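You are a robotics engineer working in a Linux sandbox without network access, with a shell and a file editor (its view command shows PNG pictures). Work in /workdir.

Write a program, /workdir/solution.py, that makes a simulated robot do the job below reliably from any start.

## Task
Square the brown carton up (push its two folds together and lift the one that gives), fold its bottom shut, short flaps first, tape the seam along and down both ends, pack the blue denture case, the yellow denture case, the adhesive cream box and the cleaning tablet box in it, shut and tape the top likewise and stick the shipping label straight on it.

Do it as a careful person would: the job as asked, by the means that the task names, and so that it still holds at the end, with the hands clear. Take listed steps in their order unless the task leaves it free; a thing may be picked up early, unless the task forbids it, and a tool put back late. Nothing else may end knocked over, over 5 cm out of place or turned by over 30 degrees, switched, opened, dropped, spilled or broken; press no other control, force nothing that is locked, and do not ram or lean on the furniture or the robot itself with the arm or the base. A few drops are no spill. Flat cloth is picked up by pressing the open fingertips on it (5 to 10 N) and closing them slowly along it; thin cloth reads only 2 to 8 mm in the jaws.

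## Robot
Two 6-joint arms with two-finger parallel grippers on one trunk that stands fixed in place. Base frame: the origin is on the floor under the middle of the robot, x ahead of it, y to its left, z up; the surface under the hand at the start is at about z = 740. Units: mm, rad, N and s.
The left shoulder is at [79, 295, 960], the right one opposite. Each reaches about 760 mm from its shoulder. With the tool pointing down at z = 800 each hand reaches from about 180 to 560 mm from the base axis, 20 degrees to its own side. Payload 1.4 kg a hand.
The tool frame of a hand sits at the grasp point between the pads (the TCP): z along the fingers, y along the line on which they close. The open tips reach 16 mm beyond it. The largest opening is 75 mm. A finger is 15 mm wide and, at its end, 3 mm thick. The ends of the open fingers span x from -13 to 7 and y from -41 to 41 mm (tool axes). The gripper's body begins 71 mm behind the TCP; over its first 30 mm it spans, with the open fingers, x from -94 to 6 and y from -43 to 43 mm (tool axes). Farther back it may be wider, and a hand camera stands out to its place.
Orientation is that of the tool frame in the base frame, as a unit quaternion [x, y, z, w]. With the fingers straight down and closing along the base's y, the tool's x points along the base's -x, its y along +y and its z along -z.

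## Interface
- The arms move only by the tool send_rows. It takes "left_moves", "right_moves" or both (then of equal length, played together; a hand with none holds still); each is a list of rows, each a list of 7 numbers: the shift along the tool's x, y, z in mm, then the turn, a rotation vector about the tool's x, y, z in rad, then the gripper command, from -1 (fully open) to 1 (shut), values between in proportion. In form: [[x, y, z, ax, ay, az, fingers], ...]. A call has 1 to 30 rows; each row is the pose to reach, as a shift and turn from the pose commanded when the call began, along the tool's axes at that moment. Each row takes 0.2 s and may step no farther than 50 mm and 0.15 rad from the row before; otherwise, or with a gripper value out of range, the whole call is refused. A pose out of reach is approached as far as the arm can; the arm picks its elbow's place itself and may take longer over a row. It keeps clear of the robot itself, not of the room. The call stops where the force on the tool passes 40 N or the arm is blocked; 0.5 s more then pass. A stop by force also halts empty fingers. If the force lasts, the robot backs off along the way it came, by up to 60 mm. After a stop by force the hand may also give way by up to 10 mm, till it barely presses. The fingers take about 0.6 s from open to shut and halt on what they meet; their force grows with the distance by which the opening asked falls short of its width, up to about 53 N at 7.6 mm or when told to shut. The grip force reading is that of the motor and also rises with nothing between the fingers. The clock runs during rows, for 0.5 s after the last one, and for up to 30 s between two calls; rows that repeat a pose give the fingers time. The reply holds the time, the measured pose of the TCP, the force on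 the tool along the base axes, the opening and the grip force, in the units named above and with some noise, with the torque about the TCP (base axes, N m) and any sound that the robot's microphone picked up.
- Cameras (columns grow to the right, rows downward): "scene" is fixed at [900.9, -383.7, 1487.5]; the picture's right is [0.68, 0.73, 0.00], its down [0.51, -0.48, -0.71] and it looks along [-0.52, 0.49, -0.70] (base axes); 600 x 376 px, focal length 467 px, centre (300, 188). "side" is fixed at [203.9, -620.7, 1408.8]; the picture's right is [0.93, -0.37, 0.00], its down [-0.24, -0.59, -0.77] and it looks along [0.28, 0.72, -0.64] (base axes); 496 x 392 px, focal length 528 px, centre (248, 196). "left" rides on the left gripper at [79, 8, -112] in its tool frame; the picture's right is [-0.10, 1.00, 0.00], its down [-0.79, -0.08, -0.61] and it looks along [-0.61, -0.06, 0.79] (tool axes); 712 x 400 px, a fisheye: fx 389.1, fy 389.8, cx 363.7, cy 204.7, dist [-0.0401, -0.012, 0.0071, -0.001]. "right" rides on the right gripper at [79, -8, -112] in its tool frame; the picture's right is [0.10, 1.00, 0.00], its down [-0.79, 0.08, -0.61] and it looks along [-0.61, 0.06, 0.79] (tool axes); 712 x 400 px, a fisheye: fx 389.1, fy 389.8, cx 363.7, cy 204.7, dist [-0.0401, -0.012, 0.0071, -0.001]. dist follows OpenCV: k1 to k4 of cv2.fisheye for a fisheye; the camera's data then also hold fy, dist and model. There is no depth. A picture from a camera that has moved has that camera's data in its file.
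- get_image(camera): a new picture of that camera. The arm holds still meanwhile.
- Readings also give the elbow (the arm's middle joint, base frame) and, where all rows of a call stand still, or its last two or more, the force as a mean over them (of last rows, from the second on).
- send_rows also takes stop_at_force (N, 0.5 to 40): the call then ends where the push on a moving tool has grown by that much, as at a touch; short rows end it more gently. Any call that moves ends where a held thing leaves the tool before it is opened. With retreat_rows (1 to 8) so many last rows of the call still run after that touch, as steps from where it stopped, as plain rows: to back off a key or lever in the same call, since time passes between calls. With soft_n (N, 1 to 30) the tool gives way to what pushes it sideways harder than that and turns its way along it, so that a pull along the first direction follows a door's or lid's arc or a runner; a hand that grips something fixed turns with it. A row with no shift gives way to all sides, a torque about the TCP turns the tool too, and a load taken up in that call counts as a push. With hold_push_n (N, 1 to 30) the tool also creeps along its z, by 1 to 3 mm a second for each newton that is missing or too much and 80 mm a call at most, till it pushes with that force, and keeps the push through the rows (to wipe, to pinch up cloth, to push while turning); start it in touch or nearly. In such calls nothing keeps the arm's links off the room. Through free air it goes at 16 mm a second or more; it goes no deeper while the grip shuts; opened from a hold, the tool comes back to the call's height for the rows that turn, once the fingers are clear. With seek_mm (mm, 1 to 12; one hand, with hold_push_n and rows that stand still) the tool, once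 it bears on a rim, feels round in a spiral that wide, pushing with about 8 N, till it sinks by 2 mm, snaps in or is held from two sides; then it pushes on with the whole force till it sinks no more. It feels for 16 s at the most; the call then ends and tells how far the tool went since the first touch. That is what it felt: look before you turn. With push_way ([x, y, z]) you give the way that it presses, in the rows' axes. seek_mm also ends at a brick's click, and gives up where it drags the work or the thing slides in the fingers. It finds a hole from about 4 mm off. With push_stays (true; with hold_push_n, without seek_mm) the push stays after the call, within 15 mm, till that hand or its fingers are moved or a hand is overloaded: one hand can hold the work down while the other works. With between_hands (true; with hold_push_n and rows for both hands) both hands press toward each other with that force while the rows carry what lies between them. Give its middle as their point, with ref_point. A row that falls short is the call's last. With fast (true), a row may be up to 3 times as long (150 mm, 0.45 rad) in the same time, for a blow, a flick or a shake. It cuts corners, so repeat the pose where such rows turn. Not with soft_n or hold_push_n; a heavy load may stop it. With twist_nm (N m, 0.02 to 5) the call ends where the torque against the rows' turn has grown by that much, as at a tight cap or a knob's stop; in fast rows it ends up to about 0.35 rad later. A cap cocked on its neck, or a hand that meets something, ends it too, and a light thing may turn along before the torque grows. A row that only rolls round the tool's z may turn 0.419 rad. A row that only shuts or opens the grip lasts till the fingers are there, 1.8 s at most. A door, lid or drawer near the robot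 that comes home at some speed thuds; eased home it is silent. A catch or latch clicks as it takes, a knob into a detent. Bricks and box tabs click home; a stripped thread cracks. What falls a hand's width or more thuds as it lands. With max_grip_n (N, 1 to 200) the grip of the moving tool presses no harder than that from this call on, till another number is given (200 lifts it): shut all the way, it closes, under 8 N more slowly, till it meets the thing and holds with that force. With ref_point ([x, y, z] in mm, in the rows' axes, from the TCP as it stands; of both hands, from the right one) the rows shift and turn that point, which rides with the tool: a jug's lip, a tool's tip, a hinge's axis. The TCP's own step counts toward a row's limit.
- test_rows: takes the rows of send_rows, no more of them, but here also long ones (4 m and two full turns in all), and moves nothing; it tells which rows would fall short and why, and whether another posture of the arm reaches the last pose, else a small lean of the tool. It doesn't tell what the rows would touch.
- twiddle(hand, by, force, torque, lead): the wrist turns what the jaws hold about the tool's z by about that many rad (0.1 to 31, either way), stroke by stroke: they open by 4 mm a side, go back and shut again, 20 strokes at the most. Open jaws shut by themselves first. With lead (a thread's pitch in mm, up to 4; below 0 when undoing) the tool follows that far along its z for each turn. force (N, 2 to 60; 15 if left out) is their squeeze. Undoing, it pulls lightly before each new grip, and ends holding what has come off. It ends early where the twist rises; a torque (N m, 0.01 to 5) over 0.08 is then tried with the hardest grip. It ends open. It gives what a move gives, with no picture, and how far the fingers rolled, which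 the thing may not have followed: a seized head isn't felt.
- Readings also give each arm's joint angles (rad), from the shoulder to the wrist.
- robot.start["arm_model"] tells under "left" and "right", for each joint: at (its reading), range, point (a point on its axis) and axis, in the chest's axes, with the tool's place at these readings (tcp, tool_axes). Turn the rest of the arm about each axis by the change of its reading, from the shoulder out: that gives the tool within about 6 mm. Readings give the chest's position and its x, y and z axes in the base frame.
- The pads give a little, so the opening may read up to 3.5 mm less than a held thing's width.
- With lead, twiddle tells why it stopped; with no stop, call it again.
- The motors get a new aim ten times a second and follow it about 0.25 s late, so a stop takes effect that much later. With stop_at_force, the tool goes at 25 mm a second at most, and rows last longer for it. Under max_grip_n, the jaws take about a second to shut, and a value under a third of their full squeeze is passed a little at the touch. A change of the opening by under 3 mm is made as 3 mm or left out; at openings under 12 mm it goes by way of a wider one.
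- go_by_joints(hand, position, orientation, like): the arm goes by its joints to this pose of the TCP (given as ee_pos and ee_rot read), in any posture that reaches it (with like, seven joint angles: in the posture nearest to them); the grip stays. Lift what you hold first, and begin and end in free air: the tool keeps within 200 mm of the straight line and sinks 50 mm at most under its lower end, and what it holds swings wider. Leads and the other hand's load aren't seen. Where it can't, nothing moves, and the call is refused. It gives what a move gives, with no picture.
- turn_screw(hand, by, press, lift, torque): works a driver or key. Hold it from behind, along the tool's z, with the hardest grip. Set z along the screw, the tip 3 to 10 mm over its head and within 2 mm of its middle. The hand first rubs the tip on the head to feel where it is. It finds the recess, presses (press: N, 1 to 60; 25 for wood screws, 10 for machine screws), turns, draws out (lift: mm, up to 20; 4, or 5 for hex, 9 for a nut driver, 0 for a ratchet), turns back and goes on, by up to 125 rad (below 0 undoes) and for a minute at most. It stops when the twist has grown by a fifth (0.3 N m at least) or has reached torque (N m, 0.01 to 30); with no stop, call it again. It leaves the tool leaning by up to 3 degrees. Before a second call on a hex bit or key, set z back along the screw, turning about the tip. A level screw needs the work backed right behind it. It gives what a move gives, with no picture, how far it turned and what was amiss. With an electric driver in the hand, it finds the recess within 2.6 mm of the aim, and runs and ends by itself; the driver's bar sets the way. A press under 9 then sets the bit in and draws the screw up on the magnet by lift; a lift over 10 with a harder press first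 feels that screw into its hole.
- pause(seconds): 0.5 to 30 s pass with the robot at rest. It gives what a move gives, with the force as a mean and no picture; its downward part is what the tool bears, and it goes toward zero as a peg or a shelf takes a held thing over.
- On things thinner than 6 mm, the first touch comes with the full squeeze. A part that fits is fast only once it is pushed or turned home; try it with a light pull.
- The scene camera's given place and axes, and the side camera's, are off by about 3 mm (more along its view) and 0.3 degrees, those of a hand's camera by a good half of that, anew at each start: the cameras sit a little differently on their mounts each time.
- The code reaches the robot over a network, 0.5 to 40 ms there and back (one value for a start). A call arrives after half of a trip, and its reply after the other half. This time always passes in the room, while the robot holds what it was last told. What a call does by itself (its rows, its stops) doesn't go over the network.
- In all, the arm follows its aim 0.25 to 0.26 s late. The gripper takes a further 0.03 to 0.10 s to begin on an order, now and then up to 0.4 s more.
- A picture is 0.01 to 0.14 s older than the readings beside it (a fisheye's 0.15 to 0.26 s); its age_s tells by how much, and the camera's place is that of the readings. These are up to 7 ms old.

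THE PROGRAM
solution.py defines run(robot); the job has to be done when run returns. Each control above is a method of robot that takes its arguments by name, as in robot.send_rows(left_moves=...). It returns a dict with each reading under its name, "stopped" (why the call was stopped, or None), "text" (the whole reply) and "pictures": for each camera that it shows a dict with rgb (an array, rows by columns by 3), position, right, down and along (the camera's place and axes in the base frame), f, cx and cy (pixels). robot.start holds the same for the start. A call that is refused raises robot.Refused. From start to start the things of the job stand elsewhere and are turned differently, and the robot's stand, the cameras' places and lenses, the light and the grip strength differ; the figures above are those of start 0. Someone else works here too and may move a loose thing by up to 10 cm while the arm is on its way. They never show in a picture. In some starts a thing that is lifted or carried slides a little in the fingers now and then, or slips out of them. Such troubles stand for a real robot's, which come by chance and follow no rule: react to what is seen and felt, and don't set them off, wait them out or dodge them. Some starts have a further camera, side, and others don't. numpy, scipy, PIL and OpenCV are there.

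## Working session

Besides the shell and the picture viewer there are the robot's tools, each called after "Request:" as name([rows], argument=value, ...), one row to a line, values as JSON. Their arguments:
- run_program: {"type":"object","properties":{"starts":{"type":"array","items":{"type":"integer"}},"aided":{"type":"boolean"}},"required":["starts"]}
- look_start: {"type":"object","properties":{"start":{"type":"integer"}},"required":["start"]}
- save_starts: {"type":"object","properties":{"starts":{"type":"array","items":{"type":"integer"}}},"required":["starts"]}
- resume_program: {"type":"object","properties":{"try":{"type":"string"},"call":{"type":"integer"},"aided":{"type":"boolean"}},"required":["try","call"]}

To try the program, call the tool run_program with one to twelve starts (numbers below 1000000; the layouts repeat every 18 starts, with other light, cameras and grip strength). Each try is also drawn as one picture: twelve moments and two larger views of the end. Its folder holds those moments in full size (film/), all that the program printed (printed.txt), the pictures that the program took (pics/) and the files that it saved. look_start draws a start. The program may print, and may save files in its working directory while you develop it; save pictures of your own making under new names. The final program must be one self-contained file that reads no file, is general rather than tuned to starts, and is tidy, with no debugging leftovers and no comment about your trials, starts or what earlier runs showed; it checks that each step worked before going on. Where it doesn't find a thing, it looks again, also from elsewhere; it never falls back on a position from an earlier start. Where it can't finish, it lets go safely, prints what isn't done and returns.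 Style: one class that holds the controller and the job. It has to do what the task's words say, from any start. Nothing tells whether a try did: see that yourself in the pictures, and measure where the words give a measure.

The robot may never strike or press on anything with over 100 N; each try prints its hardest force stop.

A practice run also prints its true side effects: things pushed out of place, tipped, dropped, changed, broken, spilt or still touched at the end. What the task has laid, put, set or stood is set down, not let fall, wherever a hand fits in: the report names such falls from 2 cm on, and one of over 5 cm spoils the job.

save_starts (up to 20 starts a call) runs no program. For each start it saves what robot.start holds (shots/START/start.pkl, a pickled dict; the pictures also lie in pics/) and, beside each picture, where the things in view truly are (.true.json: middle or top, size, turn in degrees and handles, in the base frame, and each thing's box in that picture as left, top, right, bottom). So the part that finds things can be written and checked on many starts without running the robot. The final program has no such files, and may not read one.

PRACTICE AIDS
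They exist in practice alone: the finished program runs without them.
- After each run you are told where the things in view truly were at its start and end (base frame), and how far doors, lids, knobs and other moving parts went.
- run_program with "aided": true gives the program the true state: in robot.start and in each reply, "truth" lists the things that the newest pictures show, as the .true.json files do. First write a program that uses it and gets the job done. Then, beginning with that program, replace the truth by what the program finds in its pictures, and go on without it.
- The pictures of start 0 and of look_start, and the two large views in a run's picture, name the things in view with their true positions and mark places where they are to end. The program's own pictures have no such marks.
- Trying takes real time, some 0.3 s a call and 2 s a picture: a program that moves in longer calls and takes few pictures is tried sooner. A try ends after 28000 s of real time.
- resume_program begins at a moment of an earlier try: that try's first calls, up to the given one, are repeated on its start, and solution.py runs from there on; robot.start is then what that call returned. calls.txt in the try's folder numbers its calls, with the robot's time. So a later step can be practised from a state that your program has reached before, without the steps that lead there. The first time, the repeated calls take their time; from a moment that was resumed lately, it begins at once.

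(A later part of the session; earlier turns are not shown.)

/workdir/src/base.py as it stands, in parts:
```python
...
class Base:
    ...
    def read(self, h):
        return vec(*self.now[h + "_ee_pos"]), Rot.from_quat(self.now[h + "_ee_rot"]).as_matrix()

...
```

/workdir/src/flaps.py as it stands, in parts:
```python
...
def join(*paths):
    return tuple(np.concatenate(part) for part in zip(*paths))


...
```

Request:
run_program(starts=[48,57,61,63,67,71,51,56], aided=true)

```text
start 48: the program ran to its end; ended at 2067 s after 1412 calls; force stops 0; side effects: none; picture: runs/088_start48/film.png
truly, at the start (base frame, mm): blue denture case middle [419.0, 524.0, 758.0], turned -60.0 degrees; brown carton inside top [252.0, 359.0, 813.0], turned -59.0 degrees; yellow denture case middle [497.0, 419.0, 758.0], turned -50.0 degrees; adhesive cream box middle [444.0, 98.0, 752.0], turned -81.0 degrees; cleaning tablet box middle [572.0, 327.0, 757.0], turned 71.0 degrees; shipping label middle [563.0, 124.0, 815.0], turned -70.0 degrees; brown carton left wall middle [275.0, 402.0, 748.0], turned to 2.0 degrees (shut 90.0, open 0.0); brown carton left bottom flap middle [206.0, 361.0, 748.0], turned to 0.0 degrees (shut 90.0, open 0.0); brown carton front bottom flap middle [216.0, 337.0, 742.0], turned to 0.0 degrees (shut 90.0, open 0.0); brown carton left top flap middle [343.0, 444.0, 748.0], turned to 0.0 degrees (shut 90.0, open 0.0); brown carton back wall middle [360.0, 261.0, 751.0], turned to 178.0 degrees (shut 90.0, open 0.0); brown carton back bottom flap middle [289.0, 218.0, 751.0], turned to 0.0 degrees (shut 90.0, open 0.0); brown carton front top flap middle [359.0, 424.0, 742.0], turned to 0.0 degrees (shut 90.0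, open 0.0); brown carton right wall middle [374.0, 240.0, 744.0], turned to 2.0 degrees (shut 90.0, open 0.0); brown carton right bottom flap middle [305.0, 198.0, 744.0], turned to -0.0 degrees (shut 90.0, open 0.0); brown carton back top flap middle [432.0, 305.0, 751.0], turned to 0.0 degrees (shut 90.0, open 0.0)
truly, at the end (base frame, mm): brown carton middle [344.0, 210.0, 790.0], turned 21.0 degrees; cleaning tablet box middle [327.0, 160.0, 764.0], turned 22.0 degrees; shipping label middle [543.0, 131.0, 815.0], turned -70.0 degrees; red tape gun middle [209.0, 571.0, 769.0], turned 45.0 degrees; brown carton front top flap middle [357.0, 176.0, 838.0], turned to 90.3 degrees (shut 90.0, open 0.0); brown carton left top flap middle [313.0, 121.0, 834.0], turned to 89.9 degrees (shut 90.0, open 0.0); brown carton left wall middle [280.0, 107.0, 790.0], turned to 89.4 degrees (shut 90.0, open 0.0); brown carton back top flap middle [384.0, 109.0, 838.0], turned to 90.1 degrees (shut 90.0, open 0.0); brown carton right top flap middle [427.0, 165.0, 834.0], turned to 89.9 degrees (shut 90.0, open 0.0); brown carton right wall middle [461.0, 178.0, 790.0], turned to 89.4 degrees (shut 90.0, open 0.0); brown carton back wall middle [397.0, 76.0, 790.0], turned to 90.6 degrees (shut 90.0, open 0.0); door lever middle [-189.0, 413.0, 1021.0], turned to -0.0 degrees (shut 0.0, open 40.0); carton leaflet middle [592.0, 571.0, 873.0], turned -48.0 degrees
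truly, parts that move: brown carton left wall turns from 90 (shut) to 0 (open) degrees: 2 at the start, 2 to 135 on the way, 89.4 at the end; brown carton left bottom flap turns from 90 (shut) to 0 (open) degrees: 0 at the start, 0 to 126.7 on the way, 89.7 at the end; brown carton front bottom flap turns from 90 (shut) to 0 (open) degrees: 0 at the start, -40.8 to 90.4 on the way, 90 at the end; brown carton left top flap turns from 90 (shut) to 0 (open) degrees: 0 at the start, 0 to 131.4 on the way, 89.9 at the end; brown carton back wall turns from 90 (shut) to 0 (open) degrees: 178 at the start, 45 to 178 on the way, 90.6 at the end; brown carton back bottom flap turns from 90 (shut) to 0 (open) degrees: 0 at the start, -40.7 to 90.1 on the way, 90 at the end; brown carton front top flap turns from 90 (shut) to 0 (open) degrees: 0 at the start, -41.6 to 90.4 on the way, 90.3 at the end; brown carton right wall turns from 90 (shut) to 0 (open) degrees: 2 at the start, 2 to 135 on the way, 89.4 at the end
Not done, as the label stays on its feeder: sticking the label on

start 57: the program ran to its end; ended at 1465 s after 1025 calls; force stops 0; side effects: none; picture: runs/088_start57/film.png
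truly, at the start (base frame, mm): blue denture case middle [545.0, 272.0, 758.0], turned -75.0 degrees; brown carton inside top [306.0, 206.0, 813.0], turned -76.0 degrees; yellow denture case middle [557.0, 115.0, 758.0], turned -71.0 degrees; adhesive cream box middle [379.0, -65.0, 752.0], turned 47.0 degrees; cleaning tablet box middle [660.0, -66.0, 757.0], turned 113.0 degrees; shipping label middle [522.0, -109.0, 815.0], turned -85.0 degrees; brown carton left bottom flap middle [263.0, 221.0, 748.0], turned to 0.0 degrees (shut 90.0, open 0.0); brown carton left wall middle [340.0, 241.0, 748.0], turned to 2.0 degrees (shut 90.0, open 0.0); brown carton front bottom flap middle [265.0, 196.0, 742.0], turned to 0.0 degrees (shut 90.0, open 0.0); brown carton left top flap middle [418.0, 260.0, 748.0], turned to 0.0 degrees (shut 90.0, open 0.0); brown carton front top flap middle [428.0, 237.0, 742.0], turned to 0.0 degrees (shut 90.0, open 0.0); brown carton back bottom flap middle [299.0, 60.0, 751.0], turned to 0.0 degrees (shut 90.0, open 0.0); brown carton back wall middle [381.0, 81.0, 751.0], turned to 178.0 degrees (shut 90.0, open 0.0); red tape gun middle [420.0, 433.0, 769.0], turned 4.0 degrees; brown carton right bottom flap middle [309.0, 37.0, 744.0], turned to -0.0 degrees (shut 90.0, open 0.0); brown carton back top flap middle [462.0, 101.0, 751.0], turned to 0.0 degrees (shut 90.0, open 0.0)
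truly, at the end (base frame, mm): brown carton middle [366.0, 109.0, 790.0], turned 26.0 degrees; shipping label middle [397.0, 43.0, 840.0], turned -64.0 degrees; red tape gun middle [421.0, 433.0, 769.0], turned 4.0 degrees; brown carton front top flap middle [382.0, 77.0, 838.0], turned to 90.3 degrees (shut 90.0, open 0.0); brown carton right top flap middle [454.0, 72.0, 834.0], turned to 89.9 degrees (shut 90.0, open 0.0); brown carton left top flap middle [344.0, 19.0, 834.0], turned to 89.9 degrees (shut 90.0, open 0.0); brown carton right wall middle [486.0, 88.0, 790.0], turned to 89.0 degrees (shut 90.0, open 0.0); brown carton back top flap middle [416.0, 13.0, 838.0], turned to 90.2 degrees (shut 90.0, open 0.0); brown carton left wall middle [312.0, 2.0, 790.0], turned to 89.0 degrees (shut 90.0, open 0.0); brown carton back wall middle [432.0, -19.0, 790.0], turned to 91.0 degrees (shut 90.0, open 0.0); door lever middle [-7.0, 556.0, 1021.0], turned to -0.0 degrees (shut 0.0, open 40.0); carton leaflet middle [717.0, 262.0, 873.0], turned -82.0 degrees
truly, parts that move: brown carton left bottom flap turns from 90 (shut) to 0 (open) degrees: 0 at the start, 0 to 124.5 on the way, 89.7 at the end; brown carton left wall turns from 90 (shut) to 0 (open) degrees: 2 at the start, 2 to 135 on the way, 89 at the end; brown carton front bottom flap turns from 90 (shut) to 0 (open) degrees: 0 at the start, -41.4 to 90.3 on the way, 89.9 at the end; brown carton left top flap turns from 90 (shut) to 0 (open) degrees: 0 at the start, 0 to 132.2 on the way, 89.9 at the end; brown carton front top flap turns from 90 (shut) to 0 (open) degrees: 0 at the start, -40.5 to 90.3 on the way, 90.3 at the end; brown carton back bottom flap turns from 90 (shut) to 0 (open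) degrees: 0 at the start, -40.6 to 89.8 on the way, 89.8 at the end; brown carton back wall turns from 90 (shut) to 0 (open) degrees: 178 at the start, 45 to 178 on the way, 91 at the end; brown carton right bottom flap turns from 90 (shut) to 0 (open) degrees: -0 at the start, -0 to 128.3 on the way, 89.7 at the end

start 61: the program ran to its end; ended at 767 s after 533 calls; force stops 1, the hardest at 40 N; side effects: none; picture: runs/088_start61/film.png
truly, at the start (base frame, mm): blue denture case middle [660.0, 177.0, 758.0], turned 103.0 degrees; brown carton inside top [397.0, 88.0, 813.0], turned -77.0 degrees; yellow denture case middle [657.0, -69.0, 758.0], turned -80.0 degrees; adhesive cream box middle [512.0, -220.0, 752.0], turned -176.0 degrees; cleaning tablet box middle [394.0, -278.0, 757.0], turned -178.0 degrees; shipping label middle [666.0, -229.0, 815.0], turned -113.0 degrees; brown carton left bottom flap middle [355.0, 103.0, 748.0], turned to 0.0 degrees (shut 90.0, open 0.0); brown carton front bottom flap middle [357.0, 78.0, 742.0], turned to 0.0 degrees (shut 90.0, open 0.0); brown carton left wall middle [432.0, 122.0, 748.0], turned to 2.0 degrees (shut 90.0, open 0.0); brown carton back bottom flap middle [388.0, -58.0, 751.0], turned to 0.0 degrees (shut 90.0, open 0.0); brown carton back wall middle [470.0, -39.0, 751.0], turned to 178.0 degrees (shut 90.0, open 0.0); brown carton left top flap middle [510.0, 140.0, 748.0], turned to 0.0 degrees (shut 90.0, open 0.0); brown carton front top flap middle [520.0, 116.0, 742.0], turned to 0.0 degrees (shut 90.0, open 0.0); brown carton back top flap middle [552.0, -20.0, 751.0], turned to 0.0 degrees (shut 90.0, open 0.0); red tape gun middle [519.0, 323.0,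 769.0], turned 3.0 degrees; label feeder middle [690.0, -239.0, 777.0], turned -113.0 degrees
truly, at the end (base frame, mm): brown carton middle [415.0, 164.0, 859.0], turned -180.0 degrees; blue denture case middle [660.0, 177.0, 758.0], turned 103.0 degrees; brown carton inside top [415.0, 92.0, 901.0], turned -180.0 degrees; yellow denture case middle [657.0, -69.0, 758.0], turned -80.0 degrees; adhesive cream box middle [512.0, -220.0, 752.0], turned -176.0 degrees; cleaning tablet box middle [394.0, -278.0, 757.0], turned -178.0 degrees; shipping label middle [666.0, -229.0, 815.0], turned -113.0 degrees; brown carton front bottom flap middle [415.0, 135.0, 929.0], turned to 52.7 degrees (shut 90.0, open 0.0); brown carton right bottom flap middle [354.0, 91.0, 905.0], turned to 87.0 degrees (shut 90.0, open 0.0); brown carton back bottom flap middle [416.0, 48.0, 928.0], turned to 52.6 degrees (shut 90.0, open 0.0); brown carton left bottom flap middle [477.0, 92.0, 905.0], turned to 87.0 degrees (shut 90.0, open 0.0); brown carton right wall middle [319.0, 91.0, 859.0], turned to 89.9 degrees (shut 90.0, open 0.0); brown carton back wall middle [416.0, 20.0, 859.0], turned to 90.1 degrees (shut 90.0, open 0.0); red tape gun middle [521.0, 324.0, 769.0], turned 2.0 degrees; brown carton left wall middle [512.0, 93.0, 859.0], turned to 89.9 degrees (shut 90.0, open 0.0); brown carton front top flap middle [415.0, 161.0, 775.0], turned to 5.4 degrees (shut 90.0, open 0.0)
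truly, parts that move: brown carton left bottom flap turns from 90 (shut) to 0 (open) degrees: 0 at the start, 0 to 124.5 on the way, 87 at the end; brown carton front bottom flap turns from 90 (shut) to 0 (open) degrees: 0 at the start, -41.1 to 90.3 on the way, 52.7 at the end; brown carton left wall turns from 90 (shut) to 0 (open) degrees: 2 at the start, 2 to 135 on the way, 89.9 at the end; brown carton back bottom flap turns from 90 (shut) to 0 (open) degrees: 0 at the start, -40.4 to 90.3 on the way, 52.6 at the end; brown carton back wall turns from 90 (shut) to 0 (open) degrees: 178 at the start, 45 to 178 on the way, 90.1 at the end; brown carton left top flap turns from 90 (shut) to 0 (open) degrees: 0 at the start, 0 to 0 on the way, -0 at the end; brown carton front top flap turns from 90 (shut) to 0 (open) degrees: 0 at the start, -0.9 to 5.4 on the way, 5.4 at the end; brown carton back top flap turns from 90 (shut) to 0 (open) degrees: 0 at the start, -0.4 to 19.3 on the way, 7.1 at the end
Not done, as the right arm finds no way: shutting and taping its bottom, turning it over, packing it, shutting and taping its top, sticking the label on

start 63: the program ran to its end; ended at 1741 s after 1150 calls; force stops 0; side effects: none; picture: runs/088_start63/film.png
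truly, at the start (base frame, mm): blue denture case middle [650.0, 214.0, 758.0], turned 112.0 degrees; brown carton inside top [440.0, 152.0, 813.0], turned -89.0 degrees; yellow denture case middle [664.0, 67.0, 758.0], turned -92.0 degrees; adhesive cream box middle [473.0, -258.0, 752.0], turned 24.0 degrees; cleaning tablet box middle [667.0, -18.0, 757.0], turned -179.0 degrees; shipping label middle [604.0, -194.0, 815.0], turned -89.0 degrees; brown carton left bottom flap middle [402.0, 177.0, 748.0], turned to 0.0 degrees (shut 90.0, open 0.0); brown carton front bottom flap middle [398.0, 151.0, 742.0], turned to 0.0 degrees (shut 90.0, open 0.0); brown carton back bottom flap middle [401.0, 12.0, 751.0], turned to 0.0 degrees (shut 90.0, open 0.0); brown carton left wall middle [481.0, 178.0, 748.0], turned to 2.0 degrees (shut 90.0, open 0.0); brown carton right bottom flap middle [405.0, -13.0, 744.0], turned to -0.0 degrees (shut 90.0, open 0.0); brown carton back wall middle [485.0, 13.0, 751.0], turned to 178.0 degrees (shut 90.0, open 0.0); brown carton right wall middle [485.0, -12.0, 744.0], turned to 2.0 degrees (shut 90.0, open 0.0); brown carton left top flap middle [561.0, 180.0, 748.0], turned to 0.0 degrees (shut 90.0, open 0.0); brown carton front top flap middle [566.0, 155.0, 742.0], turned to 0.0 degrees (shut 90.0, open 0.0); brown carton back top flap middle [569.0, 15.0, 751.0], turned to 0.0 degrees (shut 90.0, open 0.0)
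truly, at the end (base frame, mm): brown carton middle [409.0, 95.0, 790.0], turned 16.0 degrees; shipping label middle [426.0, 25.0, 840.0], turned -74.0 degrees; brown carton front top flap middle [419.0, 61.0, 838.0], turned to 90.3 degrees (shut 90.0, open 0.0); brown carton right top flap middle [488.0, 43.0, 834.0], turned to 89.9 degrees (shut 90.0, open 0.0); red tape gun middle [524.0, 367.0, 769.0], turned 6.0 degrees; brown carton left top flap middle [370.0, 10.0, 834.0], turned to 89.9 degrees (shut 90.0, open 0.0); brown carton right wall middle [522.0, 53.0, 790.0], turned to 89.8 degrees (shut 90.0, open 0.0); brown carton back top flap middle [439.0, -8.0, 838.0], turned to 90.2 degrees (shut 90.0, open 0.0); brown carton left wall middle [336.0, 0.0, 790.0], turned to 89.8 degrees (shut 90.0, open 0.0); brown carton back wall middle [449.0, -43.0, 790.0], turned to 90.2 degrees (shut 90.0, open 0.0); door lever middle [118.0, 503.0, 1021.0], turned to -0.0 degrees (shut 0.0, open 40.0); carton leaflet middle [811.0, 160.0, 873.0], turned -89.0 degrees
truly, parts that move: brown carton left bottom flap turns from 90 (shut) to 0 (open) degrees: 0 at the start, 0 to 122 on the way, 89.7 at the end; brown carton front bottom flap turns from 90 (shut) to 0 (open) degrees: 0 at the start, -40.5 to 90.3 on the way, 90 at the end; brown carton back bottom flap turns from 90 (shut) to 0 (open) degrees: 0 at the start, -40 to 90 on the way, 90 at the end; brown carton left wall turns from 90 (shut) to 0 (open) degrees: 2 at the start, 2 to 135 on the way, 89.8 at the end; brown carton right bottom flap turns from 90 (shut) to 0 (open) degrees: -0 at the start, -0 to 123.8 on the way, 89.7 at the end; brown carton back wall turns from 90 (shut) to 0 (open) degrees: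 178 at the start, 45 to 178 on the way, 90.2 at the end; brown carton right wall turns from 90 (shut) to 0 (open) degrees: 2 at the start, 2 to 135 on the way, 89.8 at the end; brown carton left top flap turns from 90 (shut) to 0 (open) degrees: 0 at the start, 0 to 130.7 on the way, 89.9 at the end

start 67: the program ran to its end; ended at 2003 s after 1320 calls; force stops 0; side effects: none; picture: runs/088_start67/film.png
truly, at the start (base frame, mm): blue denture case middle [607.0, 269.0, 758.0], turned -48.0 degrees; brown carton inside top [363.0, 169.0, 813.0], turned -82.0 degrees; yellow denture case middle [635.0, 148.0, 758.0], turned -91.0 degrees; adhesive cream box middle [548.0, -145.0, 752.0], turned 93.0 degrees; cleaning tablet box middle [643.0, 52.0, 757.0], turned 2.0 degrees; shipping label middle [632.0, -140.0, 815.0], turned -106.0 degrees; brown carton left bottom flap middle [322.0, 189.0, 748.0], turned to 0.0 degrees (shut 90.0, open 0.0); brown carton front bottom flap middle [321.0, 164.0, 742.0], turned to 0.0 degrees (shut 90.0, open 0.0); brown carton left wall middle [401.0, 200.0, 748.0], turned to 2.0 degrees (shut 90.0, open 0.0); brown carton left top flap middle [480.0, 211.0, 748.0], turned to 0.0 degrees (shut 90.0, open 0.0); brown carton front top flap middle [488.0, 187.0, 742.0], turned to 0.0 degrees (shut 90.0, open 0.0); brown carton back bottom flap middle [340.0, 25.0, 751.0], turned to 0.0 degrees (shut 90.0, open 0.0); brown carton back wall middle [424.0, 37.0, 751.0], turned to 178.0 degrees (shut 90.0, open 0.0); brown carton right bottom flap middle [348.0, 1.0, 744.0], turned to -0.0 degrees (shut 90.0, open 0.0); brown carton right wall middle [427.0, 11.0, 744.0], turned to 2.0 degrees (shut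 90.0, open 0.0); red tape gun middle [503.0, 452.0, 769.0], turned 8.0 degrees
truly, at the end (base frame, mm): brown carton middle [400.0, 110.0, 790.0], turned 21.0 degrees; shipping label middle [424.0, 41.0, 840.0], turned -69.0 degrees; red tape gun middle [506.0, 456.0, 769.0], turned 8.0 degrees; brown carton front top flap middle [413.0, 77.0, 838.0], turned to 90.3 degrees (shut 90.0, open 0.0); brown carton right top flap middle [485.0, 65.0, 834.0], turned to 89.9 degrees (shut 90.0, open 0.0); brown carton left top flap middle [370.0, 22.0, 834.0], turned to 89.9 degrees (shut 90.0, open 0.0); brown carton right wall middle [518.0, 79.0, 790.0], turned to 88.9 degrees (shut 90.0, open 0.0); brown carton back top flap middle [442.0, 11.0, 838.0], turned to 90.2 degrees (shut 90.0, open 0.0); brown carton left wall middle [337.0, 9.0, 790.0], turned to 88.9 degrees (shut 90.0, open 0.0); brown carton back wall middle [455.0, -23.0, 790.0], turned to 91.1 degrees (shut 90.0, open 0.0); door lever middle [92.0, 557.0, 1021.0], turned to -0.0 degrees (shut 0.0, open 40.0); carton leaflet middle [802.0, 237.0, 873.0], turned -88.0 degrees
truly, parts that move: brown carton left bottom flap turns from 90 (shut) to 0 (open) degrees: 0 at the start, 0 to 124.7 on the way, 89.7 at the end; brown carton front bottom flap turns from 90 (shut) to 0 (open) degrees: 0 at the start, -40.7 to 90.3 on the way, 90.1 at the end; brown carton left wall turns from 90 (shut) to 0 (open) degrees: 2 at the start, 2 to 135 on the way, 88.9 at the end; brown carton left top flap turns from 90 (shut) to 0 (open) degrees: 0 at the start, 0 to 131.6 on the way, 89.9 at the end; brown carton front top flap turns from 90 (shut) to 0 (open) degrees: 0 at the start, -40.4 to 90.4 on the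 way, 90.3 at the end; brown carton back bottom flap turns from 90 (shut) to 0 (open) degrees: 0 at the start, -40.6 to 90 on the way, 90 at the end; brown carton back wall turns from 90 (shut) to 0 (open) degrees: 178 at the start, 45 to 178 on the way, 91.1 at the end; brown carton right bottom flap turns from 90 (shut) to 0 (open) degrees: -0 at the start, -0 to 125.7 on the way, 89.7 at the end

start 71: the program ran to its end; ended at 1692 s after 1153 calls; force stops 0; side effects: none; picture: runs/088_start71/film.png
truly, at the start (base frame, mm): blue denture case middle [625.0, 80.0, 758.0], turned -92.0 degrees; brown carton inside top [392.0, 59.0, 813.0], turned -104.0 degrees; yellow denture case middle [598.0, -28.0, 758.0], turned -99.0 degrees; adhesive cream box middle [460.0, -283.0, 752.0], turned 50.0 degrees; cleaning tablet box middle [593.0, -128.0, 757.0], turned -82.0 degrees; shipping label middle [568.0, -305.0, 815.0], turned -94.0 degrees; brown carton left bottom flap middle [362.0, 93.0, 748.0], turned to 0.0 degrees (shut 90.0, open 0.0); brown carton front bottom flap middle [352.0, 69.0, 742.0], turned to 0.0 degrees (shut 90.0, open 0.0); brown carton left wall middle [439.0, 73.0, 748.0], turned to 2.0 degrees (shut 90.0, open 0.0); brown carton back bottom flap middle [318.0, -67.0, 751.0], turned to 0.0 degrees (shut 90.0, open 0.0); brown carton right bottom flap middle [316.0, -92.0, 744.0], turned to -0.0 degrees (shut 90.0, open 0.0); brown carton back wall middle [400.0, -87.0, 751.0], turned to 178.0 degrees (shut 90.0, open 0.0); brown carton left top flap middle [517.0, 54.0, 748.0], turned to 0.0 degrees (shut 90.0, open 0.0); brown carton front top flap middle [515.0, 29.0, 742.0], turned to 0.0 degrees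 (shut 90.0, open 0.0); brown carton right wall middle [394.0, -111.0, 744.0], turned to 2.0 degrees (shut 90.0, open 0.0); red tape gun middle [474.0, 262.0, 769.0], turned 0.0 degrees
truly, at the end (base frame, mm): brown carton middle [391.0, -12.0, 790.0], turned 12.0 degrees; shipping label middle [407.0, -83.0, 840.0], turned -78.0 degrees; brown carton front top flap middle [398.0, -46.0, 838.0], turned to 90.2 degrees (shut 90.0, open 0.0); red tape gun middle [478.0, 264.0, 769.0], turned -2.0 degrees; brown carton right top flap middle [465.0, -70.0, 834.0], turned to 89.9 degrees (shut 90.0, open 0.0); brown carton left top flap middle [346.0, -94.0, 834.0], turned to 89.9 degrees (shut 90.0, open 0.0); brown carton back top flap middle [413.0, -117.0, 838.0], turned to 90.2 degrees (shut 90.0, open 0.0); brown carton right wall middle [500.0, -63.0, 790.0], turned to 89.6 degrees (shut 90.0, open 0.0); brown carton left wall middle [311.0, -101.0, 790.0], turned to 89.6 degrees (shut 90.0, open 0.0); brown carton back wall middle [420.0, -152.0, 790.0], turned to 90.4 degrees (shut 90.0, open 0.0); carton leaflet middle [770.0, 32.0, 873.0], turned -95.0 degrees
truly, parts that move: brown carton left bottom flap turns from 90 (shut) to 0 (open) degrees: 0 at the start, 0 to 125.4 on the way, 89.7 at the end; brown carton front bottom flap turns from 90 (shut) to 0 (open) degrees: 0 at the start, -41.4 to 90.3 on the way, 89.9 at the end; brown carton left wall turns from 90 (shut) to 0 (open) degrees: 2 at the start, 2 to 135 on the way, 89.6 at the end; brown carton back bottom flap turns from 90 (shut) to 0 (open) degrees: 0 at the start, -40.4 to 90 on the way, 90 at the end; brown carton right bottom flap turns from 90 (shut) to 0 (open) degrees: -0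 at the start, -0 to 121.3 on the way, 89.7 at the end; brown carton back wall turns from 90 (shut) to 0 (open) degrees: 178 at the start, 45 to 178 on the way, 90.4 at the end; brown carton left top flap turns from 90 (shut) to 0 (open) degrees: 0 at the start, 0 to 118.8 on the way, 89.9 at the end; brown carton front top flap turns from 90 (shut) to 0 (open) degrees: 0 at the start, -41.9 to 90.3 on the way, 90.2 at the end

start 51: the program ran to its end; ended at 1577 s after 1132 calls; force stops 0; side effects: none; picture: runs/088_start51/film.png
truly, at the start (base frame, mm): blue denture case middle [500.0, 223.0, 758.0], turned -108.0 degrees; brown carton inside top [260.0, 135.0, 813.0], turned -83.0 degrees; yellow denture case middle [506.0, 123.0, 758.0], turned 10.0 degrees; adhesive cream box middle [371.0, -131.0, 752.0], turned 11.0 degrees; cleaning tablet box middle [504.0, -69.0, 757.0], turned 49.0 degrees; shipping label middle [497.0, -210.0, 815.0], turned -112.0 degrees; brown carton left top flap middle [378.0, 174.0, 748.0], turned to 0.0 degrees (shut 90.0, open 0.0); brown carton left wall middle [299.0, 165.0, 748.0], turned to 2.0 degrees (shut 90.0, open 0.0); brown carton front top flap middle [385.0, 150.0, 742.0], turned to 0.0 degrees (shut 90.0, open 0.0); red tape gun middle [355.0, 354.0, 769.0], turned 4.0 degrees; brown carton left bottom flap middle [219.0, 155.0, 748.0], turned to 0.0 degrees (shut 90.0, open 0.0); brown carton front bottom flap middle [218.0, 130.0, 742.0], turned to 0.0 degrees (shut 90.0, open 0.0); brown carton back top flap middle [402.0, 11.0, 751.0], turned to 0.0 degrees (shut 90.0, open 0.0); brown carton back wall middle [318.0, 1.0, 751.0], turned to 178.0 degrees (shut 90.0, open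 0.0); brown carton right top flap middle [401.0, -14.0, 744.0], turned to -0.0 degrees (shut 90.0, open 0.0); brown carton right wall middle [322.0, -24.0, 744.0], turned to 2.0 degrees (shut 90.0, open 0.0)
truly, at the end (base frame, mm): brown carton middle [375.0, 80.0, 790.0], turned 17.0 degrees; shipping label middle [404.0, 5.0, 840.0], turned -74.0 degrees; red tape gun middle [361.0, 358.0, 769.0], turned 4.0 degrees; brown carton front top flap middle [385.0, 45.0, 838.0], turned to 90.3 degrees (shut 90.0, open 0.0); brown carton left top flap middle [337.0, -6.0, 834.0], turned to 89.9 degrees (shut 90.0, open 0.0); brown carton left wall middle [303.0, -17.0, 790.0], turned to 89.4 degrees (shut 90.0, open 0.0); brown carton right top flap middle [455.0, 28.0, 834.0], turned to 89.9 degrees (shut 90.0, open 0.0); brown carton back top flap middle [407.0, -23.0, 838.0], turned to 90.1 degrees (shut 90.0, open 0.0); brown carton right wall middle [489.0, 39.0, 790.0], turned to 89.4 degrees (shut 90.0, open 0.0); door lever middle [-26.0, 502.0, 1021.0], turned to -0.0 degrees (shut 0.0, open 40.0); brown carton back wall middle [417.0, -58.0, 790.0], turned to 90.6 degrees (shut 90.0, open 0.0)
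truly, parts that move: brown carton left top flap turns from 90 (shut) to 0 (open) degrees: 0 at the start, 0 to 124.1 on the way, 89.9 at the end; brown carton left wall turns from 90 (shut) to 0 (open) degrees: 2 at the start, 2 to 135 on the way, 89.4 at the end; brown carton front top flap turns from 90 (shut) to 0 (open) degrees: 0 at the start, -39.9 to 90.3 on the way, 90.3 at the end; brown carton left bottom flap turns from 90 (shut) to 0 (open) degrees: 0 at the start, 0 to 122.2 on the way, 89.6 at the end; brown carton front bottom flap turns from 90 (shut) to 0 (open) degrees: 0 at the start, -40.8 to 90.4 on the way, 90.1 at the end; brown carton back top flap turns from 90 (shut) to 0 (open) degrees: 0 at the start, -40.4 to 90.3 on the way, 90.1 at the end; brown carton back wall turns from 90 (shut) to 0 (open) degrees: 178 at the start, 45 to 178 on the way, 90.6 at the end; brown carton right top flap turns from 90 (shut) to 0 (open) degrees: -0 at the start, -0 to 121.4 on the way, 89.9 at the end

start 56: the program ran to its end; ended at 1403 s after 998 calls; force stops 0; side effects: none; picture: runs/088_start56/film.png
truly, at the start (base frame, mm): blue denture case middle [592.0, 206.0, 758.0], turned -112.0 degrees; brown carton inside top [325.0, 122.0, 813.0], turned -102.0 degrees; yellow denture case middle [577.0, 57.0, 758.0], turned -8.0 degrees; adhesive cream box middle [374.0, -207.0, 752.0], turned 148.0 degrees; cleaning tablet box middle [511.0, -46.0, 757.0], turned -92.0 degrees; shipping label middle [535.0, -207.0, 815.0], turned -126.0 degrees; brown carton back wall middle [337.0, -24.0, 751.0], turned to 178.0 degrees (shut 90.0, open 0.0); brown carton right top flap middle [410.0, -65.0, 744.0], turned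 to -0.0 degrees (shut 90.0, open 0.0); brown carton back top flap middle [419.0, -41.0, 751.0], turned to 0.0 degrees (shut 90.0, open 0.0); brown carton back bottom flap middle [255.0, -7.0, 751.0], turned to 0.0 degrees (shut 90.0, open 0.0); brown carton left bottom flap middle [293.0, 154.0, 748.0], turned to 0.0 degrees (shut 90.0, open 0.0); brown carton front bottom flap middle [284.0, 130.0, 742.0], turned to 0.0 degrees (shut 90.0, open 0.0); brown carton left wall middle [371.0, 138.0, 748.0], turned to 2.0 degrees (shut 90.0, open 0.0); brown carton left top flap middle [449.0, 122.0, 748.0], turned to 0.0 degrees (shut 90.0, open 0.0); brown carton front top flap middle [448.0, 96.0, 742.0], turned to 0.0 degrees (shut 90.0, open 0.0); label feeder middle [556.0, -222.0, 777.0], turned -126.0 degrees
truly, at the end (base frame, mm): brown carton middle [381.0, 74.0, 790.0], turned 21.0 degrees; shipping label middle [414.0, 3.0, 840.0], turned -70.0 degrees; brown carton front top flap middle [394.0, 40.0, 838.0], turned to 90.2 degrees (shut 90.0, open 0.0); brown carton right top flap middle [464.0, 28.0, 834.0], turned to 89.9 degrees (shut 90.0, open 0.0); red tape gun middle [464.0, 374.0, 769.0], turned 2.0 degrees; brown carton right wall middle [498.0, 41.0, 790.0], turned to 89.6 degrees (shut 90.0, open 0.0); brown carton left top flap middle [350.0, -15.0, 834.0], turned to 89.9 degrees (shut 90.0, open 0.0); brown carton back top flap middle [420.0, -27.0, 838.0], turned to 90.1 degrees (shut 90.0, open 0.0); brown carton left wall middle [317.0, -28.0, 790.0], turned to 89.6 degrees (shut 90.0, open 0.0); brown carton back wall middle [433.0, -61.0, 790.0], turned to 90.4 degrees (shut 90.0, open 0.0); door lever middle [77.0, 525.0, 1021.0],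 turned to -0.0 degrees (shut 0.0, open 40.0); carton leaflet middle [751.0, 124.0, 873.0], turned -94.0 degrees
truly, parts that move: brown carton back wall turns from 90 (shut) to 0 (open) degrees: 178 at the start, 45 to 178 on the way, 90.4 at the end; brown carton right top flap turns from 90 (shut) to 0 (open) degrees: -0 at the start, -0.1 to 123 on the way, 89.9 at the end; brown carton back top flap turns from 90 (shut) to 0 (open) degrees: 0 at the start, -40 to 90.2 on the way, 90.1 at the end; brown carton back bottom flap turns from 90 (shut) to 0 (open) degrees: 0 at the start, -58.4 to 90 on the way, 90 at the end; brown carton left bottom flap turns from 90 (shut) to 0 (open) degrees: 0 at the start, 0 to 121.5 on the way, 89.7 at the end; brown carton front bottom flap turns from 90 (shut) to 0 (open) degrees: 0 at the start, -40.5 to 90.3 on the way, 90 at the end; brown carton left wall turns from 90 (shut) to 0 (open) degrees: 2 at the start, 2 to 135 on the way, 89.6 at the end; brown carton left top flap turns from 90 (shut) to 0 (open) degrees: 0 at the start, 0 to 122.7 on the way, 89.9 at the end
```

```bash
cd /workdir; cat > dg.py <<'E'
import sys,glob,re
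short={"the carton doesn't come square":'Sq',"the carton doesn't stand on its end":'Up',"the long flaps don't stay folded":'|L',"the short flaps don't stay folded":'sh',"the carton doesn't get to its place":'mv',"the long flaps don't stay out":'sp',"long flaps":'lo',"hold":'ho',"take gun":'g',"tape":'t',"the carton doesn't turn over":'Tu',"blue denture case":'B',"yellow denture case":'Y',"cleaning tablet box":'T',"adhesive cream box":'C',"label":'La',"return gun":'rg','END':'END'}
for d in sorted(glob.glob('runs/%s_start*'%sys.argv[1]), key=lambda d:int(d.split('start')[1])):
    s=int(d.split('start')[1])
    if sys.argv[2:] and str(s) not in sys.argv[2:]: continue
    out=[]
    try: L=open(d+'/dbg.txt').read().split('\n')
    except OSError: print(s,'no dbg'); continue
    for l in L:
        l=re.sub(r'rip\d+ ','',l); w=l.split()
        if not w: continue
        if w[0]=='STAGE':
            t=' '.join(w[3:]); out.append((short[t]+w[1]) if t in short else 'G'+w[1] if t.startswith('gun rest') else '\n   !!%s %s\n  '%(w[1],t))
        elif w[0]=='TAPED': out.append('<'+'/'.join(str(p.count('r'))+'S'*p.count('S') for p in l[6:].split('/'))+'>')
        elif w[0] in('MOVED','BLOCKED','MISSED','CRASH'):
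            if w[0]=='MOVED' and 'carton' in l and out and 'carton' in out[-1] and 'MOVED' in out[-1]: continue
            out.append('{'+re.sub(r' +',' ',l)[:70]+'}')
        elif w[0]=='TEXT':
            t=re.sub(r'heard: (rip|snap)[a-z, ]*','',' '.join(w[2:])).strip()
            if t: out.append('{%s %s}'%(w[1],t[:70]))
    print('== %d (L%d):'%(s,s%18),*out)
E
python3 dg.py 088
```

```text
== 48 (L12): Sq92 Sq126 {MOVED 165 brown carton [ -8. -11. 0.] -1 [283, 246]} G172 Up194 |L217 sh217 mv217 {MOVED 224 adhesive cream box [ 7. -18. 0.] 0 [468, 292]} sp236 lo280 ho336 g358 t371 {373 the left forearm leant on something, up to 5 N} {374 the left forearm leant on something, up to 8 N} {375 the left forearm leant on something, up to 7 N} {377 the left forearm leant on something, up to 7 N} {381 the left forearm leant on something, up to 9 N} {382 the left forearm leant on something, up to 7 N} {391 the left forearm leant on something, up to 19 N} {392 the left forearm leant on something, up to 31 N} {393 the left forearm leant on something, up to 35 N} {394 the left forearm leant on something, up to 35 N} <2/3/8/1/1S> Tu469 Tu501 sp530 T545 {MOVED 547 cleaning tablet box [-46. -76. 0.] 0 [79, 435]} Y579 B617 C649 |L680 sh680 mv680 mv697 mv714 
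   !!731 TROUBLE the carton doesn't get to its place
   |L742 sh742 mv742 mv759 mv776 
   !!793 TROUBLE the carton doesn't get to its place
   |L804 sh804 mv804 mv821 mv838 sp855 lo897 |L952 lo952 ho985 g1008 t1022 {BLOCKED 1094 28.6} {BLOCKED 1095 28.8} <0/0/6/1/0> ho1115 g1137 t1151 <2/3/8/2/0S> La1250 {MOVED 1268 label feeder [18. 6. 19.] 5 [370, 105]} {MOVED 1272 brown carton [-21. 4. 0.] -5 [249, 229]} {MOVED 1272 label feeder [-55. 15. -19.] -34 [407, 243]} {1272 stopped in row 7 (right hand): the held thing left the tool; the comma} 
   !!1280 TROUBLE the label stays on its feeder
   La1291 {BLOCKED 1302 56.1} 
   !!1316 TROUBLE the label stays on its feeder
   La1327 {BLOCKED 1334 36.4} 
   !!1348 TROUBLE the label stays on its feeder
   La1359 {BLOCKED 1366 37.5} 
   !!1379 TROUBLE the label stays on its feeder
   
   !!1383 FAILED the label stays on its feeder
   rg1383 END1412
== 51 (L15): Sq91 G144 Up166 |L189 sh189 mv189 sp207 lo251 ho306 g328 t341 <1/2/8/3/0S> ho439 g461 t474 <1/2S/8/2/0S> Tu572 Tu602 sp630 Y645 B677 T707 mv707 C754 |L783 sh783 mv783 lo827 ho882 g904 t917 <2/3/8/2/2SS> La1018 rg1103 END1132
== 56 (L2): Sq92 G144 Up166 |L188 sh188 mv188 sp206 lo250 ho308 g330 t343 <2/3/8/2/0S> Tu441 Tu471 sp499 B514 Y544 mv544 T591 C621 |L651 sh651 mv651 lo695 ho750 g772 t786 <3/2/8/2/3SSS> La884 rg969 END998
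== 57 (L3): Sq91 {MOVED 138 brown carton [ 3. -13. 0.] 0 [288, 241]} G145 Up167 |L190 sh190 mv190 sp208 lo250 ho305 g328 t341 <2/2/8/2/1S> Tu440 Tu469 sp497 B512 Y542 T571 mv571 {595 the left upper arm leant on something, up to 12 N} {596 the left upper arm leant on something, up to 11 N stopped in row 1 (le} {597 the left upper arm leant on something, up to 5 N} T621 C651 |L678 sh678 mv678 lo722 ho777 g799 t813 <2/3/7/2/1S> La912 rg996 END1025
== 61 (L7): Sq90 {110 stopped in row 1 (left hand): the force on the tool passed its limit a} {BLOCKED 112 1.7 0.0} Sq124 {MOVED 171 brown carton [ 3. -14. 0.] 0 [293, 238]} G178 Up200 |L224 sh224 mv224 sp242 lo286 ho341 g363 t376 {BLOCKED 443 41.5} {BLOCKED 444 46.5} {BLOCKED 445 48.1} {BLOCKED 446 53.9} {BLOCKED 447 54.2} {BLOCKED 448 45.0} <2/0/0S/0/0> ho467 
   !!467 TROUBLE the right arm finds no way
   ho478 
   !!478 TROUBLE the right arm finds no way
   ho489 
   !!489 TROUBLE the right arm finds no way
   ho500 
   !!500 TROUBLE the right arm finds no way
   
   !!504 FAILED the right arm finds no way
   rg504 END533
== 63 (L9): Sq91 G144 Up166 |L189 sh189 mv189 sp207 lo253 ho308 g330 t343 <2/3/8/2/1S> Tu441 Tu470 sp498 T513 T545 B575 mv575 B624 Y656 {666 stopped in row 8 (left hand): the held thing left the tool; the comman} Y683 {694 stopped in row 6 (left hand): the held thing left the tool; the comman} Y711 Y744 C775 |L803 sh803 mv803 lo847 ho902 g924 t937 <2/3/8/2/1SS> La1036 rg1121 END1150
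== 67 (L13): Sq91 G144 Up166 |L189 sh189 mv189 sp207 lo253 ho308 g330 t344 <1/3/8/1/1S> ho444 g466 t480 <2/2/8/2/0S> Tu579 Tu608 sp636 B651 mv651 {MOVED 669 blue denture case [12. 50. 0.] 1 [83, 515]} {MOVED 670 blue denture case [10. 40. 0.] -1 [88, 557]} B708 Y738 Y771 T801 mv801 T851 mv851 C899 mv899 C948 |L976 sh976 mv976 lo1020 ho1075 g1097 t1110 <2/2/8/2/1SS> La1208 rg1291 END1320
== 71 (L17): Sq92 G144 Up166 |L189 sh189 mv189 sp207 lo251 ho306 g328 t341 <2/3/8/2/0S> Tu439 Tu468 sp497 T512 Y542 B572 mv572 {609 left hand out of reach, approached as far as the arm can: row 1 (row 1} B625 C655 |L683 sh683 mv683 lo727 ho782 g804 t817 {BLOCKED 889 25.5} {BLOCKED 891 25.7} <2/3/4/1S/0> ho910 g932 t945 {BLOCKED 1016 26.6} {BLOCKED 1018 25.9} <2/4/8/1/0> La1037 rg1124 END1153
```

```bash
cd /workdir; cat c.sh g.sh t_pic.py t_tp.py; ./c.sh 088 61 341 450 | cut -c1-175
```

```text
#!/bin/bash
# c.sh run start from to : dbg lines between two call numbers, short
./g.sh $1 $2 '1,$' 400 | awk -v a=$3 -v b=$4 '{ if (match($0, /^(rip[0-9]+ )*(STAGE |TEXT | seen | held |BLOCKED )?[0-9]+ /)) { s = substr($0, RSTART, RLENGTH); gsub(/rip[0-9]+ |[A-Za-z ]/, "", s); n = s + 0 } if (n >= a && n <= b) print }' | sed -E 's/ [a-zA-Z]+[fw]=(90|89)//g; s/ t90//; s/rip[0-9]+/r/g' | cut -c1-${5:-190}
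#!/bin/bash
# g.sh run start [sed range] [width]
sed -E 's/  +/ /g; s/\.0([], ])/\1/g; s/\.([] ])/\1/g; s/\[ /[/g; s/ \]/]/g; s/, / /g; s/-0([] ])/0\1/g' /workdir/runs/$1_start$2/dbg.txt | sed -n "${3:-1,\$}p" | cut -c1-${4:-220}
"""t_pic.py cols scale run:call[:x0,y0,x1,y1] ... pictures by call number"""
import sys,glob,cv2,numpy as np
ims=[]
for a in sys.argv[3:]:
    run,n,*crop=a.split(':'); calls=[int(l.split()[0]) for l in open('runs/%s/calls.txt'%run) if 'get_image' in l]
    im=cv2.imread(sorted(glob.glob('runs/%s/pics/*.png'%run),key=lambda p:int(p.split('/')[-1].split('_')[0]))[calls.index(int(n))-len(calls)])
    if crop:
        x0,y0,x1,y1=map(int,crop[0].split(',')); im=cv2.resize(im[y0:y1,x0:x1],None,fx=400/(y1-y0),fy=400/(y1-y0),interpolation=cv2.INTER_CUBIC)
    ims.append(im)
cols=int(sys.argv[1]); h,w=max(i.shape[0] for i in ims),max(i.shape[1] for i in ims); out=np.zeros((h*-(-len(ims)//cols),w*cols,3),np.uint8)
for k,i in enumerate(ims): out[k//cols*h:k//cols*h+i.shape[0],k%cols*w:k%cols*w+i.shape[1]]=i
cv2.imwrite('v/a.png',cv2.resize(out,None,fx=float(sys.argv[2]),fy=float(sys.argv[2]),interpolation=cv2.INTER_AREA))
"""Unwrapped views of the taped faces: t_tp.py run:call ..."""
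from lib import *
import glob
ims=[]
for arg in sys.argv[1:]:
    run,k=arg.split(':'); V=views(run); St=states(run); L=open(glob.glob('runs/%s/dbg.txt'%run)[0]).read().split('\n')
    i=[i for i,l in enumerate(L) if 'TAPED' in l][int(k)]; c=int([l for l in L[i:] if 'seen' in l and 'carton' in l][0].split()[1])
    car=St[c+1]['at']['carton']; W=[v for v in V if c-4<v['call']<=c]; parts=[]
    a,b=np.mgrid[-80:80:0.8,-55:55:0.8]; a2,b2=np.mgrid[-80:80:0.8,-102:102:0.8]
    for P,n in ((vec(-98.5,-a,b),-EX),(vec(b2,-a2,50),EZ),(vec(98.5,-a,-b),EX)):
        P=within(car,(P,EYE))[0]; v=max(W,key=lambda v: unit(v['pose'][0]-P.mean((0,1)))@car[1]@n*sample(v['clear'],to_pixels(v,P)).mean())
        px=np.float32(to_pixels(v,P)); im=cv2.remap(v['rgb'],px[...,0],px[...,1],cv2.INTER_CUBIC); parts.append(np.uint8((im*(150/np.median(im[...,1]))).clip(0,255)))
    ims.append(np.hstack(parts)); cv2.putText(ims[-1],arg[-4:],(150,20),0,0.6,(255,255,255))
sheet(ims,3)
 seen 341 carton q94 [420 49 858] 21 err [0 3 1] [0 0 0] shear -1.6 +1 flaps [88 51 87 34] [-3 1 -7 -1]
STAGE 341 542s hold
345 down bbf=34 Fbf=50 Ftf=2 lbf=87 lw=88 rbf=86 [422 50 901] -159 |r [16 22 125] e [1 0 3] 0 F [1 0 0]
348 down bbf=47 Fbf=50 Ftf=1 lbf=87 lw=88 rbf=87 [412 63 901] -159 |r [13 52 112] e [-2 1 1] 0 F [0 0 -1]
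351 down bbf=50 Fbf=51 lbf=87 rbf=87 [415 55 901] -159 |r [14 45 97] e [-1 6 14] 3 F [1 -1 -4]
355 down bbf=82 Fbf=86 [422 39 900] -159 t91 |r [16 25 56] e [1 5 7] 2 F [0 -3 -8]
357 hold bbf=84 [422 37 900] -159 t91 |r [15 20 49] e [0 4 3] 1 F [-1 -2 -10]
 seen 363 carton q94 [422 38 857] 22 err [1 3 2] [-1 0 0] shear -0.4 +0 flaps [90 90 90 84] [0 0 0 6]
STAGE 363 561s take gun
 seen 366 gun q94 [2.6 1.2 0.8]
371 at gun bbf=84 [422 37 900] -159 t91 |l [-44 -18 -23] e [0 -1 0] 0 F [-1 0 1]
STAGE 376 577s tape
 held 381 [-2.3 -4.5 0] q57 [3.3 0.1 0.2]
 seen 385 carton q91 [422 38 857] 21 err [3 1 2] [-1 0 -1] shear -0.4 +2 flaps [90 90 90 84] [0 0 0 7]
386 tape bbf=84 [422 37 900] -159 t91 |l [-136 0 67] e [-1 0 -3] 0 F [0 0 -1]
389 tape bbf=84 [422 37 900] -159 t91 |l [-120 0 13] e [2 0 1] 0 F [0 1 0]
390 tape bbf=84 [422 37 900] -159 t91 |l [-116 4 8] e [-5 4 -4] 1 F [0 2 1]
r 391 tape bbf=84 [422 37 900] -159 t91 |l [-113 0 11] e [-3 0 -1] 1 F [5 1 0]
r 394 tape bbf=84 [422 37 900] -159 t91 |l [-113 1 42] e [-3 1 0] 1 F [5 -3 -3]
395 tape bbf=84 [422 37 900] -159 t91 |l [-114 1 43] e [-3 1 1] 2 F [1 -3 -3]
396 tape bbf=84 [422 37 900] -159 t91 |l [-114 -1 50] e [4 -1 2] 1 F [0 -2 -2]
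398 tape bbf=84 [422 37 900] -159 t91 |l [-110 -2 74] e [2 -2 1] 1 F [0 0 0]
400 tape bbf=84 [422 37 900] -159 t91 |l [-86 2 69] e [0 2 -4] 1 F [-1 2 1]
401 tape bbf=84 [422 37 900] -159 t91 |l [-82 -4 69] e [2 -4 5] 1 F [-1 1 0]
402 tape [422 37 899] -159 t91 |l [-86 1 60] e [-2 1 -3] 1 F [0 1 -4]
407 tape bbf=87 btf=19 [-3 -75 -4] t92 |l [-42 4 60] e [-2 4 -3] 1 F [0 -3 -6]
TEXT 415 heard: snap
430 tape bbf=83 btf=12 lw=91 [437 36 909] -163 |l [91 0 64] e [5 0 1] 1 F [0 0 -6]
431 tape bbf=51 btf=8 Fbf=81 lbf=88 lw=91 [-4 -82 -1] |l [77 2 73] e [-9 2 9] 3 F [0 0 -3]
 seen 439 carton q89 [422 61 858] 2 err [1 3 1] [0 0 1] shear 2.6 +1 flaps [90 84 90 90] [0 2 0 3]
442 tape btf=6 Fbf=86 lw=92 [419 61 901] -178 |l [74 2 68] e [-23 2 -3] 1 F [-2 0 -3]
BLOCKED 443 41.5
443 tape btf=6 Fbf=85 lw=92 [419 61 901] -178 |l [67 2 70] e [-42 2 3] 0 F [-1 0 -3]
BLOCKED 444 46.5
444 tape btf=6 lw=92 [419 61 901] -178 |l [67 3 64] e [-48 3 11] 1 F [-1 0 -3]
BLOCKED 445 48.1
445 tape btf=6 lw=92 [419 61 901] -178 |l [62 3 64] e [-49 3 26] 3 F [-1 0 -6]
BLOCKED 446 53.9
446 tape btf=6 lw=92 [419 61 901] -178 |l [35 17 66] e [-75 17 28] 12 F [-1 0 -3]
BLOCKED 447 54.2
447 tape btf=6 lw=92 [419 61 901] -178 |l [28 18 66] e [-82 18 36] 15 F [0 0 -4]
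BLOCKED 448 45.0
448 tape btf=6 lw=92 [419 61 901] -178 |l [37 16 64] e [-72 16 39] 14 F [1 0 -4]
TAPED rr / / S / / 
```

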